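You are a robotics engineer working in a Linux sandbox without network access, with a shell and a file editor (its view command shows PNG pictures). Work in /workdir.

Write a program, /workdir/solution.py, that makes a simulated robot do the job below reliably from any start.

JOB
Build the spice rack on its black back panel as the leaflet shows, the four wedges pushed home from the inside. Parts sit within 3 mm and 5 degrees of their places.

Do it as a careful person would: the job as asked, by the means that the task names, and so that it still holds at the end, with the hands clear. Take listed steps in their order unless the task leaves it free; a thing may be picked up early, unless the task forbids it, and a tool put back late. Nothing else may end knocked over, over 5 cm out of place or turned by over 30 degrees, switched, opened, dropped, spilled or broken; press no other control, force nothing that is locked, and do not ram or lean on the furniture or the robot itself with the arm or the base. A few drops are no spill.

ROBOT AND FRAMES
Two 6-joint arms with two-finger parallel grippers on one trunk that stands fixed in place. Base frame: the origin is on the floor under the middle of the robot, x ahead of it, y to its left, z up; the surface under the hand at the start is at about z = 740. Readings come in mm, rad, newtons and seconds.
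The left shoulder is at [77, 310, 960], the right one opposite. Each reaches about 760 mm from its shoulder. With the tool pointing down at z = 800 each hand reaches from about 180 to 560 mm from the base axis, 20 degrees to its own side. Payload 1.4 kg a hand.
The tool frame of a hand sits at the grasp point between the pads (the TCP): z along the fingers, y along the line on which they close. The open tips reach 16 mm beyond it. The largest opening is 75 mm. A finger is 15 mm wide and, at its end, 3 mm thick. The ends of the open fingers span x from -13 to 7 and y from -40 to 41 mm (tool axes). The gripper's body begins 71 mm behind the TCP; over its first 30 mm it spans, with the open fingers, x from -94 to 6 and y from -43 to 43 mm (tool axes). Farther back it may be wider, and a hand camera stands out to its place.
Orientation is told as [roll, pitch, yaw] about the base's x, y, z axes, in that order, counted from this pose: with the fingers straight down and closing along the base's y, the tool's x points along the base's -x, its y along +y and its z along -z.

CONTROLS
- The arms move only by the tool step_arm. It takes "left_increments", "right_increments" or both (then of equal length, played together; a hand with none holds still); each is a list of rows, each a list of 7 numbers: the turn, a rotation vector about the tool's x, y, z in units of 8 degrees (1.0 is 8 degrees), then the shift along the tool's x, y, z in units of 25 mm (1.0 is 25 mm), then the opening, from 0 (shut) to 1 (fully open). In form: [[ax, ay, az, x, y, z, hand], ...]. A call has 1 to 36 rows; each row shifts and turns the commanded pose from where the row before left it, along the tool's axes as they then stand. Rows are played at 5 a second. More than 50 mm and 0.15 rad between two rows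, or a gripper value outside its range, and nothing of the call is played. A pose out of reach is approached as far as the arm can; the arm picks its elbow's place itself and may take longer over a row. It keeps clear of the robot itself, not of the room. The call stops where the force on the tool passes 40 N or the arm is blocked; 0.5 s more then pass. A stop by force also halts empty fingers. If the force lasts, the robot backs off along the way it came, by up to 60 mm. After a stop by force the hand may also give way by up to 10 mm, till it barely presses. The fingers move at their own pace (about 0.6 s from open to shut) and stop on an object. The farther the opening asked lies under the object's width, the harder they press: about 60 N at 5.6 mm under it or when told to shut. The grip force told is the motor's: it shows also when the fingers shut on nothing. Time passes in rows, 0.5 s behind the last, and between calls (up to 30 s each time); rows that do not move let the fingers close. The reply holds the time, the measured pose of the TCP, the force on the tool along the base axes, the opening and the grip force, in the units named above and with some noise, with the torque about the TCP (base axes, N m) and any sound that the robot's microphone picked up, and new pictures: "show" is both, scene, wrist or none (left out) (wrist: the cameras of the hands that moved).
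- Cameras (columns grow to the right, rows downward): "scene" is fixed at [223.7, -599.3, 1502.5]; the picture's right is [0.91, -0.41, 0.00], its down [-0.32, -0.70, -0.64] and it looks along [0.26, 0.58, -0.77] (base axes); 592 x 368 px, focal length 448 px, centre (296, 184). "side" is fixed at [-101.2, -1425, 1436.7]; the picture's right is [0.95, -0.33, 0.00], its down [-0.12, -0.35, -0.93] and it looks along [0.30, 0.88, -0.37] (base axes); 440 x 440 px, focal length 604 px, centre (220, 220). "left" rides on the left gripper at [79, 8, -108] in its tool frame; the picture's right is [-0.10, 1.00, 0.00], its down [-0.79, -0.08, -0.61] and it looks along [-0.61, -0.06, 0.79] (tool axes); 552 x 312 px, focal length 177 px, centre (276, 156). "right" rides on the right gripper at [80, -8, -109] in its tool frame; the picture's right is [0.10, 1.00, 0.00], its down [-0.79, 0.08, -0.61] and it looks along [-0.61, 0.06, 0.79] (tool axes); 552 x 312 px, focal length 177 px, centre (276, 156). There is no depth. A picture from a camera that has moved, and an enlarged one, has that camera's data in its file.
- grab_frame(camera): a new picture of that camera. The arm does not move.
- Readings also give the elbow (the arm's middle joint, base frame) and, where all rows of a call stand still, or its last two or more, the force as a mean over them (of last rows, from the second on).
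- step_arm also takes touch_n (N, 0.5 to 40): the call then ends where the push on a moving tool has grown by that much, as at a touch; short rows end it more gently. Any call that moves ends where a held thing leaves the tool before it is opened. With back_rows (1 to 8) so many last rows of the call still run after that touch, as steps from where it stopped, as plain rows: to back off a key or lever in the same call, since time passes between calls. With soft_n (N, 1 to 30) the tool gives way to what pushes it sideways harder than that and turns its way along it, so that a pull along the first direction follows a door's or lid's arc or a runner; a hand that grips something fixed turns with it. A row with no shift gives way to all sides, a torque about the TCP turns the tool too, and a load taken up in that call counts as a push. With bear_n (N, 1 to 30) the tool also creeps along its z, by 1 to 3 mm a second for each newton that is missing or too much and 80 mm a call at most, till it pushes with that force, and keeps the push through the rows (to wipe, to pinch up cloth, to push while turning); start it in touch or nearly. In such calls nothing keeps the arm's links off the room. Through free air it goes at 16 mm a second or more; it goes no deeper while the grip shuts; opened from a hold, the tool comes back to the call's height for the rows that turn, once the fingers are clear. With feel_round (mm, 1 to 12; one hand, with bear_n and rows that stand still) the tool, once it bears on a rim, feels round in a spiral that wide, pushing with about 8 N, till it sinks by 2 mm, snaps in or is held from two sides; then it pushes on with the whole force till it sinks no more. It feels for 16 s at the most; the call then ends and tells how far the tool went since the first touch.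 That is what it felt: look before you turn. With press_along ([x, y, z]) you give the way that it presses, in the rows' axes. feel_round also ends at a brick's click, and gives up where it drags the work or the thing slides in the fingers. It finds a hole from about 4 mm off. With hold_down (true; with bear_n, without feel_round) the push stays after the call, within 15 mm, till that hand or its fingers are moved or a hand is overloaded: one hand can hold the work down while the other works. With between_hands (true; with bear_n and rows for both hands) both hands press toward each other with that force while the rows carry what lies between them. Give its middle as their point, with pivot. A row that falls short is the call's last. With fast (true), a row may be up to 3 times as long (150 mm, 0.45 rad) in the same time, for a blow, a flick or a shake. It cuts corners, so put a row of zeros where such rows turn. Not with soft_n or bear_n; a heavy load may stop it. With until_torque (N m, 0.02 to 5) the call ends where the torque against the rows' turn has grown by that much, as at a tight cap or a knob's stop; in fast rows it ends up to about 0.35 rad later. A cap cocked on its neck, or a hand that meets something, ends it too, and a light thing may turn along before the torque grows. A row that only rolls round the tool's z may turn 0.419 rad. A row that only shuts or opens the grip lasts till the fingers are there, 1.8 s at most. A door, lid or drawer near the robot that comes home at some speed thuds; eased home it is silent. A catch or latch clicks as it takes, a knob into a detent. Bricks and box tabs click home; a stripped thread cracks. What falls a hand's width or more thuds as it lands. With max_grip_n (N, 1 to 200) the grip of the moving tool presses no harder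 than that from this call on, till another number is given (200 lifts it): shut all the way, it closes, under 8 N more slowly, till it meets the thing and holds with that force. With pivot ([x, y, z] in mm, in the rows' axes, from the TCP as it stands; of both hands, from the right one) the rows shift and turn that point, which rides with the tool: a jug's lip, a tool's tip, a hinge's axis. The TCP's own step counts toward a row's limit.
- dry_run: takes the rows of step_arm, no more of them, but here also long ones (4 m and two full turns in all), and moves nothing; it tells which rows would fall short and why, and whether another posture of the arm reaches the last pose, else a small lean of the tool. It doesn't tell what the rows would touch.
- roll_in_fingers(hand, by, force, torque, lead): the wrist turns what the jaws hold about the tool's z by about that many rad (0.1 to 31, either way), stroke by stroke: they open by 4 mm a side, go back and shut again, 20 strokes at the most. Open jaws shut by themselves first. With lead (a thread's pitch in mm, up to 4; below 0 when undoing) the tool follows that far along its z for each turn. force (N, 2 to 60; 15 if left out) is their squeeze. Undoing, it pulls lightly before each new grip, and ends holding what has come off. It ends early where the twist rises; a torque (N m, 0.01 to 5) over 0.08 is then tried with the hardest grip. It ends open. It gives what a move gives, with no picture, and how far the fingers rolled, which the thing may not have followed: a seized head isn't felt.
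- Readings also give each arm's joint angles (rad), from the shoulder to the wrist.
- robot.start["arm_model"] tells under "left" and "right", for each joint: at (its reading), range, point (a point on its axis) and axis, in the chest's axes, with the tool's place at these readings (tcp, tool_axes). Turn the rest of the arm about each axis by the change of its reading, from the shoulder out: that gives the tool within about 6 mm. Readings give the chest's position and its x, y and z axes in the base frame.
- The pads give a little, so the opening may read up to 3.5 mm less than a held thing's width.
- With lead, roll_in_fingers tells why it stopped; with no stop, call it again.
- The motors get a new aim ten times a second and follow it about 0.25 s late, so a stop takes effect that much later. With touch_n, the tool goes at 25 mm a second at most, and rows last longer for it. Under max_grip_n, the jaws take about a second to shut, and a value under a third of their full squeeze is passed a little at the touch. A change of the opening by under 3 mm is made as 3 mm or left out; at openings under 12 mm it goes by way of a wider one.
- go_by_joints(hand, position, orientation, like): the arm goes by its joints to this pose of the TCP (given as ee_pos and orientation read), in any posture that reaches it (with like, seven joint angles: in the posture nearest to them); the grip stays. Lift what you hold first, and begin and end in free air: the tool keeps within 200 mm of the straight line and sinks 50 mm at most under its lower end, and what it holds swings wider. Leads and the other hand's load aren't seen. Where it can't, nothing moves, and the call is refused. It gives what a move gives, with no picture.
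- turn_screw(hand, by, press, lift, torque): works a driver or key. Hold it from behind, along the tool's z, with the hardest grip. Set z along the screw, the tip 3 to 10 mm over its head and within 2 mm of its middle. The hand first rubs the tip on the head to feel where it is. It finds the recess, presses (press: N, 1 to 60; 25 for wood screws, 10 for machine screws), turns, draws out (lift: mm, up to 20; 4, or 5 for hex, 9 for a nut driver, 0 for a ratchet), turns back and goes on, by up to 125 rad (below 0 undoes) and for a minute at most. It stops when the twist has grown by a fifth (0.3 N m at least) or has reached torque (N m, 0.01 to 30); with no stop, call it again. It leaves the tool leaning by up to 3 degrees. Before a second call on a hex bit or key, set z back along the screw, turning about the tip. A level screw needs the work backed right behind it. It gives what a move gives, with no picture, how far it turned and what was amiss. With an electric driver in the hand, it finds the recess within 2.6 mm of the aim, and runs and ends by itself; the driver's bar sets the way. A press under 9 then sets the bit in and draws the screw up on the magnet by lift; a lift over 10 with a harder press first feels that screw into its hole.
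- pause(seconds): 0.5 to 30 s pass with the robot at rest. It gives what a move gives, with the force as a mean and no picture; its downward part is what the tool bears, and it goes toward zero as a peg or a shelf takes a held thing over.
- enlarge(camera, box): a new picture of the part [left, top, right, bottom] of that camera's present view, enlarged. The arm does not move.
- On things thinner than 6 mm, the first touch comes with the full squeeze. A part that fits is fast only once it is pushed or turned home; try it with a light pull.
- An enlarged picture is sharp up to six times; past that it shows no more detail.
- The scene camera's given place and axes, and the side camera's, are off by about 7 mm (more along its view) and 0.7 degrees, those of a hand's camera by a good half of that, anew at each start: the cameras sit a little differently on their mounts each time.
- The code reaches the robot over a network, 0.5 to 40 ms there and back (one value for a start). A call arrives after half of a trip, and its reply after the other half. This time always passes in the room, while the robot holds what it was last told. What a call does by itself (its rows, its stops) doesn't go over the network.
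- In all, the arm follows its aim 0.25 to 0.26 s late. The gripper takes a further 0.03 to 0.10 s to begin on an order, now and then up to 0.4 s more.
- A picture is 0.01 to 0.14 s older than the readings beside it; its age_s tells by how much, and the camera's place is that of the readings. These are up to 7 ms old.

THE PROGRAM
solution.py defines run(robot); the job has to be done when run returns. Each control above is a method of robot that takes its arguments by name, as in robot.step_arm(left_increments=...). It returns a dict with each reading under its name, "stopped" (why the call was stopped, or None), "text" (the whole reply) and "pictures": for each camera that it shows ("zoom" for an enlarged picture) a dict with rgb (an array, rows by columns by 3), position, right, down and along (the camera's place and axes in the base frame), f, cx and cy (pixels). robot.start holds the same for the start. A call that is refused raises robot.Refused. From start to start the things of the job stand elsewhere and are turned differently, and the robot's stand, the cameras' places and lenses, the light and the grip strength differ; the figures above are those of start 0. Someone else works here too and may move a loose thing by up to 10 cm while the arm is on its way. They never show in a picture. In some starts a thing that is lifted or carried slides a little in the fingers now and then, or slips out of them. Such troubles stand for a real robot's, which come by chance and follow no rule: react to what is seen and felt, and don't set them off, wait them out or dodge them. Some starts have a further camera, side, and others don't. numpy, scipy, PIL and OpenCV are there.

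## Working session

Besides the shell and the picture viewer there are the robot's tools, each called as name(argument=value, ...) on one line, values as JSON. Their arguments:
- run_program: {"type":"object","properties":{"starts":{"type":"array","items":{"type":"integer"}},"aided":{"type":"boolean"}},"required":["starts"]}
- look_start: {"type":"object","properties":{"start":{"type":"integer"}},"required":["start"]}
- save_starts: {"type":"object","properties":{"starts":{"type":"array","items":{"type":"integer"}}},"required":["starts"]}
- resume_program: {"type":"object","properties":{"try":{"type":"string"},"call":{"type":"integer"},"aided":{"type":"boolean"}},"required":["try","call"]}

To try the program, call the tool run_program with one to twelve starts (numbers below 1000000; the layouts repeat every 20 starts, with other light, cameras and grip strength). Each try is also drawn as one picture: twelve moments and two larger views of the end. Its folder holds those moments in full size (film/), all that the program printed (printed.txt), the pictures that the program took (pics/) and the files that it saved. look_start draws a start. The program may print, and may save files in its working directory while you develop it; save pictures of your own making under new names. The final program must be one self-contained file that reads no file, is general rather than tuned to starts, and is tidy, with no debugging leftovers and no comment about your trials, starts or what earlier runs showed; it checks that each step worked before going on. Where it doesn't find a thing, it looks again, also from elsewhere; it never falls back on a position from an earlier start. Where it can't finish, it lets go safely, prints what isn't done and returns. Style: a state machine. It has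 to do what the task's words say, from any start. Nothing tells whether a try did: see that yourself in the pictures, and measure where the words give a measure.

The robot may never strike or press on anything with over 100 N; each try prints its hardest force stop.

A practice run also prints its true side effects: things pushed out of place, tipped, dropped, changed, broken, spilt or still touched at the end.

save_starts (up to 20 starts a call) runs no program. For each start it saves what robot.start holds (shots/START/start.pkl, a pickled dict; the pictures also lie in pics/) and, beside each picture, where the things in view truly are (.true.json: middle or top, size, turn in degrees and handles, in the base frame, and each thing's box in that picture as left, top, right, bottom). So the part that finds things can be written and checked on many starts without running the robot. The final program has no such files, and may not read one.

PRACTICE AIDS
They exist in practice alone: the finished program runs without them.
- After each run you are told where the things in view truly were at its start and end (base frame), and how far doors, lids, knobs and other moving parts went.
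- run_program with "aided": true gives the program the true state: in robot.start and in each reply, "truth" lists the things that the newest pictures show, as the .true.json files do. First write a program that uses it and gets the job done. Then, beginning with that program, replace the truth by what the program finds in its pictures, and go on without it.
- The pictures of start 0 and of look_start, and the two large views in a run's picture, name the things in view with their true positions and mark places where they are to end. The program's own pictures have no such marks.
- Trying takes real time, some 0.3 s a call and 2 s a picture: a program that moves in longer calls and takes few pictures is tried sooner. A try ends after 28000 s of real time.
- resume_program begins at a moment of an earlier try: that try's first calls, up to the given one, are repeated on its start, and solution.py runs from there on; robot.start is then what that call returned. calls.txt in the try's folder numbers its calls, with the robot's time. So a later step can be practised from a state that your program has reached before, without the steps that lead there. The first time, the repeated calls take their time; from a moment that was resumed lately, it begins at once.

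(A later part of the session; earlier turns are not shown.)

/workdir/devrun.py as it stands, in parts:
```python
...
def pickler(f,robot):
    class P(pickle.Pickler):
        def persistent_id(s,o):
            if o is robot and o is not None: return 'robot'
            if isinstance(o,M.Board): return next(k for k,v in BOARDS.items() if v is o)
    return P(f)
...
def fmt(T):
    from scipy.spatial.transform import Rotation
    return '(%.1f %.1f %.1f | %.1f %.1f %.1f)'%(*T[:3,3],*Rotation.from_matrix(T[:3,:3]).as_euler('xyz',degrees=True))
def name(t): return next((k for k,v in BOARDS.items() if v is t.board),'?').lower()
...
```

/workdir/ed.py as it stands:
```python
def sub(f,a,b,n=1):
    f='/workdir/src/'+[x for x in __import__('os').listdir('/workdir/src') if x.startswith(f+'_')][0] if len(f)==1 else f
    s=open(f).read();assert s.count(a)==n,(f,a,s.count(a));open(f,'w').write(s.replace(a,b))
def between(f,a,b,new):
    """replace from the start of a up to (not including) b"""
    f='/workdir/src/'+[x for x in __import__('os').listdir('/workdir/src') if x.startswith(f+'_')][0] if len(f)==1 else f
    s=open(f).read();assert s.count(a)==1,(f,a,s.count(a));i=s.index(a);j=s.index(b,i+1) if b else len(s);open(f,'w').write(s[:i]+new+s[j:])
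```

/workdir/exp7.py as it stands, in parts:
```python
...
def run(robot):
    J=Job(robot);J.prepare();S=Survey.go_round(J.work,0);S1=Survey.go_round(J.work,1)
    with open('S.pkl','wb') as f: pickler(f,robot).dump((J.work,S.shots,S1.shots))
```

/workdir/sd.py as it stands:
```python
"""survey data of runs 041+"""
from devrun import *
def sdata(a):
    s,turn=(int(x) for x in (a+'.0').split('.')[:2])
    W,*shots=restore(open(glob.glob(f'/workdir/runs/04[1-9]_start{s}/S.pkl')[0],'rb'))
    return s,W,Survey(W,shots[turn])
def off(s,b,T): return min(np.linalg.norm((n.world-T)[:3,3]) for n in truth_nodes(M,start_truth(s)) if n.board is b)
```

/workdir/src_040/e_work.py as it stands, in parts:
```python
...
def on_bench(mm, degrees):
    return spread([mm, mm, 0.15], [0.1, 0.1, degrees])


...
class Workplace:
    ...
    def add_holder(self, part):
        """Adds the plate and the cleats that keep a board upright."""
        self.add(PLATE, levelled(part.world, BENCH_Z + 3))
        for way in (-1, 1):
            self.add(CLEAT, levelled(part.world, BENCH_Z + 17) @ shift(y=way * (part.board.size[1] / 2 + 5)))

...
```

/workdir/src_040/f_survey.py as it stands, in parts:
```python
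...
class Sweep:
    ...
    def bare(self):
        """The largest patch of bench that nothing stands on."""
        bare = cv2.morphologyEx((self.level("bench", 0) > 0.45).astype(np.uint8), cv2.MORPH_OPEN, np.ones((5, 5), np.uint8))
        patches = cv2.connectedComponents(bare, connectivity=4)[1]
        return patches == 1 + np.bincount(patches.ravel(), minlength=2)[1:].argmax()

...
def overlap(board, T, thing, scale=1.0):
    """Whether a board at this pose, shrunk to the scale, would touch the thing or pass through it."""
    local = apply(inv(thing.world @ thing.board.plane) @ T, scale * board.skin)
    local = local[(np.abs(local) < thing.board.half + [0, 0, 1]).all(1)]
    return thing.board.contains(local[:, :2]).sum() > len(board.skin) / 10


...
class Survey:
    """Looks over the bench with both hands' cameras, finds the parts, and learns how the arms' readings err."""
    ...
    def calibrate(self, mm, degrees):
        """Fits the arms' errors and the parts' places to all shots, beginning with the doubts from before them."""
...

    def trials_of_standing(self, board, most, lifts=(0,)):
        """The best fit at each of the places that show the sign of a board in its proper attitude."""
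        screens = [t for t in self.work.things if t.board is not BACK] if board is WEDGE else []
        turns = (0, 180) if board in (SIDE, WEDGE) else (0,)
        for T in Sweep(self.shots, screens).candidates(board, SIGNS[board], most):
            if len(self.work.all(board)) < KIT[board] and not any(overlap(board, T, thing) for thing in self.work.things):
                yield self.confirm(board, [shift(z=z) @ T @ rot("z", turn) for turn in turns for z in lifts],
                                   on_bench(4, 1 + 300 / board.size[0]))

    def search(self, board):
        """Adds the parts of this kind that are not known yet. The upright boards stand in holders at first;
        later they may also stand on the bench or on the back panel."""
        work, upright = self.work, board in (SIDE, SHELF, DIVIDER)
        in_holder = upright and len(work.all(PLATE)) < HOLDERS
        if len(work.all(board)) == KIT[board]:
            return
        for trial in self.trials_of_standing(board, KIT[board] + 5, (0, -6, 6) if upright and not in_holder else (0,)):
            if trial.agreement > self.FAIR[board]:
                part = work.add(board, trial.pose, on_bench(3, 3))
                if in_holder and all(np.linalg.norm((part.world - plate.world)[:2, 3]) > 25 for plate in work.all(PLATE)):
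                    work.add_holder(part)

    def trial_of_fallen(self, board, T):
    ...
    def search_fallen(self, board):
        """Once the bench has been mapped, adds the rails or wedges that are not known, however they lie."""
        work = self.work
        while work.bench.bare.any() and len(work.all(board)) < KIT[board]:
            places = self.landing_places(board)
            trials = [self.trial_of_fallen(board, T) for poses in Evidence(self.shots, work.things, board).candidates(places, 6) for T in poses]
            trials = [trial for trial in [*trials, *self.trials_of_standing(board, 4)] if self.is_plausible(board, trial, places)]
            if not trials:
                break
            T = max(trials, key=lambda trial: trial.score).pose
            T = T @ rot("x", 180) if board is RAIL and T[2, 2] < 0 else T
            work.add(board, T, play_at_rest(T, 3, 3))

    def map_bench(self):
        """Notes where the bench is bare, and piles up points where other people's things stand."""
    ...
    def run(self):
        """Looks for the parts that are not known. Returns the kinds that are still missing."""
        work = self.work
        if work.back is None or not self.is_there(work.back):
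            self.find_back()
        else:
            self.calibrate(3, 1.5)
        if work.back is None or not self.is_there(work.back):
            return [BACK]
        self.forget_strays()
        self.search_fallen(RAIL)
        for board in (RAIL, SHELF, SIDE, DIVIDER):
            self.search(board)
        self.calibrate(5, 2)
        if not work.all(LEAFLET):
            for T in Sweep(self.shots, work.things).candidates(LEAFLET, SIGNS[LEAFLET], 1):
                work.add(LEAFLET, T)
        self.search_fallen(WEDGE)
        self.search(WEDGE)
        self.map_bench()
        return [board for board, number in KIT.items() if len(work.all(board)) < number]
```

View /workdir/v/z.png

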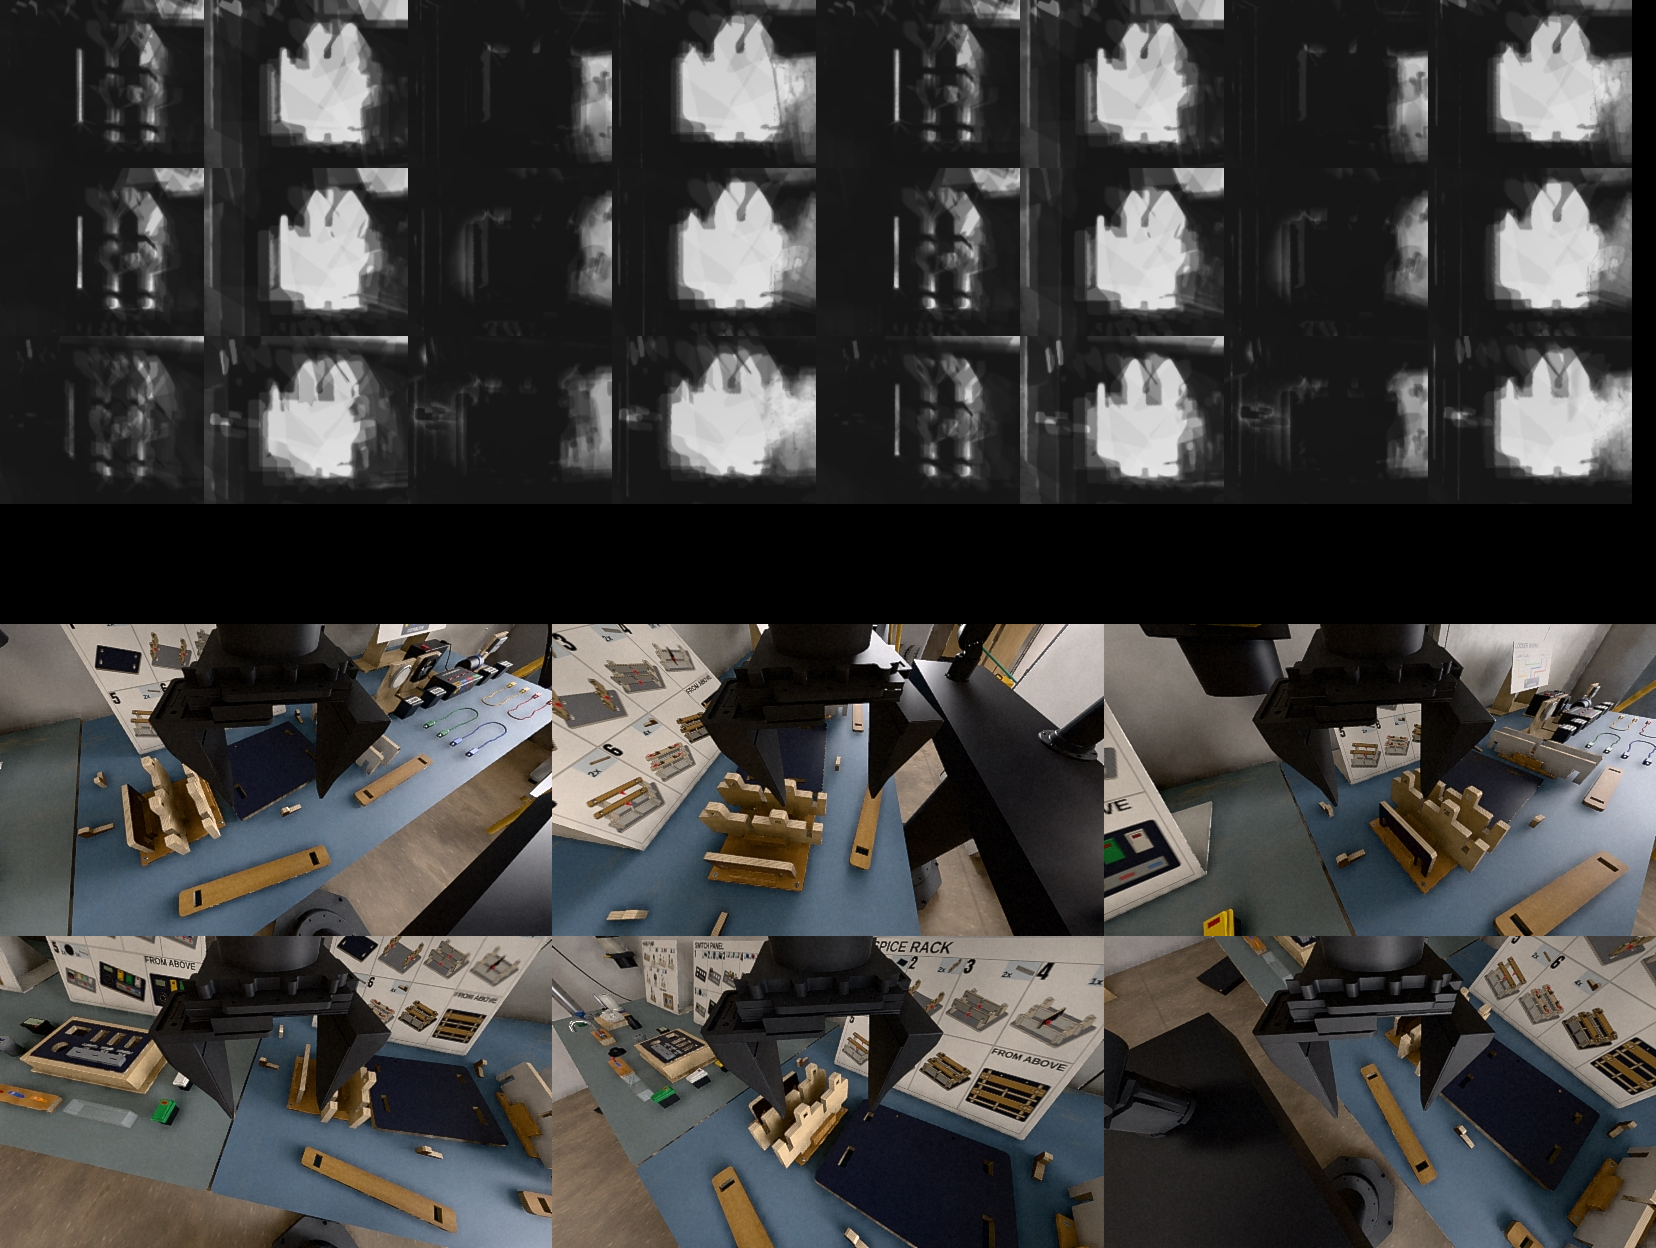

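```bash
cd /workdir; export OMP_NUM_THREADS=1 OPENBLAS_NUM_THREADS=1; python3 - <<'E'
from ed import *
sub('f','''            if len(self.work.all(board)) < KIT[board] and not any(overlap(board, T, thing) for thing in self.work.things):
''','''            if not any(overlap(board, T, thing) for thing in self.work.things):
''')
sub('f','''        if len(work.all(board)) == KIT[board]:
            return
        for trial in self.trials_of_standing(board, KIT[board] + 5, (0, -6, 6) if upright and not in_holder else (0,)):
            if trial.agreement > self.FAIR[board]:
                part = work.add(board, trial.pose, on_bench(3, 3))
                if in_holder and all(np.linalg.norm((part.world - plate.world)[:2, 3]) > 25 for plate in work.all(PLATE)):
                    work.add_holder(part)
''','''        trials = self.trials_of_standing(board, KIT[board] + 7, (0, -6, 6) if upright and not in_holder else (0,))
        for trial in sorted((t for t in trials if t.agreement > self.FAIR[board]), key=lambda t: -t.score * t.agreement):
            if self.lacks(board) and not any(overlap(board, trial.pose, thing) for thing in work.things):
                part = work.add(board, trial.pose, on_bench(3, 3))
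                if in_holder and all(np.linalg.norm((part.world - plate.world)[:2, 3]) > 25 for plate in work.all(PLATE)):
                    work.add_holder(part)
''')
sub('f','''    def trials_of_standing(self''','''    def lacks(self, board):
        return len(self.work.all(board)) < KIT[board]

    def trials_of_standing(self''')
sub('f',"while work.bench.bare.any() and len(work.all(board)) < KIT[board]:","while work.bench.bare.any() and self.lacks(board):")
sub('f','''        for board in (RAIL, SHELF, SIDE, DIVIDER):
            self.search(board)
        self.calibrate(5, 2)
''','''        for board in filter(self.lacks, (RAIL, SHELF, SIDE, DIVIDER)):
            self.search(board)
            self.calibrate(5, 2)
''')
sub('f','''        self.search(WEDGE)
        self.map_bench()
        return [board for board, number in KIT.items() if len(work.all(board)) < number]''','''        if self.lacks(WEDGE):
            self.search(WEDGE)
        self.map_bench()
        return list(filter(self.lacks, KIT))''')
E
cat > t38.py <<'E'
from sd import *
ts=Survey.trials_of_standing;LOG=[]
def tos(S,b,*a):
    r=list(ts(S,b,*a));r2=sorted(r,key=lambda t:-t.score*np.nan_to_num(t.agreement));T=[t for t in r2 if off(s,b,t.pose)<9];F=[t for t in r2 if off(s,b,t.pose)>=9]
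    f=lambda t:'%.0f/%.2f'%(t.score,t.agreement)
    LOG.append(NAMES[b][:2]+' '+','.join(map(f,T[:KIT[b]]))+' F '+(f(max(F,key=lambda t:np.nan_to_num(t.agreement))) if F else '-'));return r
Survey.trials_of_standing=tos
for a in sys.argv[1:]:
    s,W,S=sdata(a);t=time.time();LOG.clear();miss=S.run()
    bad=[name(p)+fmt(p.world) for p in W.all(*KIT) if off(s,p.board,p.world)>6]
    print(a,'%.0fs'%(time.time()-t),' | '.join(LOG),'MISSING' if miss else '',*[NAMES[b] for b in miss],'BAD' if bad else '',*bad,flush=True)
    with open(f'v/sv{a}.pkl','wb') as f: pickler(f,None).dump(S)
E
(python3 t38.py 135 144 144.1 137 138 200 201 202 > v/a.txt & python3 t38.py 135.1 203 204 205 206 207 204.1 138.1 > v/b.txt; wait); cat v/a.txt v/b.txt
```

```text
135 26s ra 907/0.84,677/0.84 F 234/0.28 | sh 867/0.69,887/0.63 F 267/0.42 | si 1173/0.67,896/0.58 F 305/0.23 | di 314/0.64 F 167/0.25 | we 346/0.89,279/0.96,286/0.86,107/0.79 F 51/0.40  
144 27s ra  F 642/0.58 | sh 916/0.69,871/0.67 F 215/0.26 | si 1162/0.72,935/0.61 F 401/0.30 | di 351/0.72 F 182/0.33 | we 141/0.95,110/0.90,113/0.88,79/0.91 F 20/0.59 MISSING rail BAD wedge(662.0 332.5 751.0 | -0.0 -0.0 7.2)
144.1 27s ra 663/0.68,512/0.43 F 168/0.20 | sh 868/0.75,665/0.66 F 119/0.28 | si 1239/0.64,1008/0.57 F 379/0.23 | di 399/0.76 F 161/0.34 | we 145/0.92,98/0.90,71/1.00,56/0.69 F 27/0.58 MISSING rail 
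137 28s ra 690/0.86,403/0.71 F 205/0.28 | sh 987/0.69,812/0.67 F 124/0.38 | si 1479/0.75,1105/0.60 F 346/0.21 | di 360/0.74 F 180/0.38 | we 197/0.84,158/0.97,143/0.88,89/0.85 F 38/0.85  
138 28s ra 881/0.84,694/0.82 F 279/0.25 | sh 987/0.69,851/0.62 F 152/0.35 | si 1185/0.62,810/0.56 F 192/0.44 | di 333/0.66 F 183/0.28 | we 280/0.89,272/0.89,150/0.87 F 30/0.46 MISSING wedge BAD side(507.6 149.4 794.3 | 0.0 -0.1 -1.3)
200 28s ra 872/0.83,789/0.84 F 239/0.31 | sh 988/0.81,950/0.75 F 239/0.42 | si 1050/0.73,901/0.67 F 476/0.31 | di 326/0.81 F 191/0.34 | we 281/0.97,213/0.94,165/0.94,158/0.95 F 37/0.59  
201 28s ra 926/0.91,813/0.85 F 265/0.34 | sh 992/0.80,852/0.72 F 264/0.23 | si 1274/0.70,911/0.62 F 157/0.24 | di 358/0.79 F 155/0.35 | we 358/0.95,187/0.95,166/0.91,148/0.91 F 54/0.32  
202 28s ra 783/0.83,709/0.82 F 182/0.22 | sh 862/0.66,830/0.66 F 216/0.28 | si 1058/0.61,784/0.57 F 403/0.25 | di 298/0.65 F 144/0.25 | we 204/0.90,170/0.89,162/0.88,96/0.79 F 66/0.35  
135.1 28s ra 787/0.70,623/0.87 F 259/0.23 | sh 930/0.72,783/0.64 F 219/0.30 | si 1168/0.61,989/0.57 F 458/0.22 | di 403/0.77 F 160/0.29 | we 351/0.94,294/0.86,260/0.93,95/0.79 F 45/0.44  
203 28s ra 790/0.87,608/0.70 F 206/0.23 | sh 996/0.76,849/0.68 F 122/0.27 | si 1156/0.65,901/0.61 F 378/0.22 | di 373/0.67 F 173/0.28 | we 272/0.89,178/0.95,179/0.87,143/0.93 F 68/0.45  
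204 32s ra 799/0.82,713/0.86 F 232/0.29 | sh 1026/0.77,977/0.75 F 259/0.30 | si 1135/0.76,937/0.59 F 308/0.20 | di 323/0.62 F 182/0.30 | we 272/0.89,223/0.92,197/0.92,158/0.92 F 43/0.39  
205 29s ra 741/0.87,709/0.83 F 228/0.26 | sh 943/0.73,884/0.75 F 226/0.31 | si 867/0.72,647/0.52 F 339/0.20 | di 275/0.64 F 123/0.23 | we 268/0.88,211/0.92,173/0.93,139/0.87 F 69/0.59  
206 25s ra 739/0.84,708/0.78 F 320/0.23 | sh 899/0.69,758/0.63 F 115/0.30 | si 1230/0.64,1025/0.62 F 306/0.53 | di 377/0.76 F 109/0.40 | we 360/0.98,236/0.95,190/0.93,137/0.84 F 30/0.44  
207 30s ra 823/0.70,489/0.67 F 156/0.23 | sh 758/0.64,728/0.58 F 211/0.25 | si 1086/0.74,846/0.57 F 316/0.19 | di 309/0.65 F 179/0.32 | we 294/0.92,253/0.85,163/0.82,147/0.87 F 52/0.41  
204.1 25s ra 936/0.85,681/0.86 F 262/0.25 | sh 936/0.76,814/0.68 F 137/0.27 | si 1218/0.70,1014/0.60 F 367/0.21 | di 405/0.78 F 46/0.12 | we 299/0.94,244/0.93,231/0.89,145/0.82 F 29/0.25  
138.1 29s ra 753/0.88,829/0.75 F 255/0.28 | sh 939/0.69,670/0.61 F 134/0.30 | si 1397/0.67,1152/0.62 F 165/0.37 | di 453/0.77 F 89/0.43 | we 286/0.92,259/0.92,145/0.89,113/0.98 F 46/0.30  
```

```bash
cd /workdir; ls; wc -l src/*.py
```

```text
__pycache__
build.py
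dev.py
devrun.py
e1.py
e10.py
e11.py
e12.py
e13.py
e14.py
e15.py
e16.py
e2.py
e3.py
e4.py
e5.py
e6.py
e7.py
e8.py
e9.py
ed.py
exp1.py
exp2.py
exp3.py
exp4.py
exp5.py
exp6.py
exp7.py
fallback_034.py
fallen.py
fd.py
final.py
fing.py
fing2.py
geo.py
job0.py
kcal.pkl
kcal.py
kcal2.py
kin.py
lay.py
lib0.py
mock.py
pics
plan_all.py
rect.py
relook.py
runs
sd.py
sheet.py
shots
show.py
solution.py
src
src_030
src_031
src_032
src_034
src_039
src_040
start0
sv.py
t1.py
t10.py
t11.py
t12.py
t13.py
t14.py
t15.py
t16.py
t17.py
t18.py
t19.py
t2.py
t20.py
t21.py
t22.py
t23.py
t24.py
t25.py
t26.py
t27.py
t28.py
t29.py
t3.py
t30.py
t31.py
t32.py
t33.py
t34.py
t35.py
t36.py
t37.py
t38.py
t4.py
t5.py
t6.py
t7.py
t8.py
t9.py
v
whole.py
   249 src/a_geom.py
   313 src/b_fit.py
   363 src/c_arm.py
   274 src/d_plan.py
   289 src/e_work.py
   408 src/f_survey.py
   647 src/g_job.py
  2543 total
```

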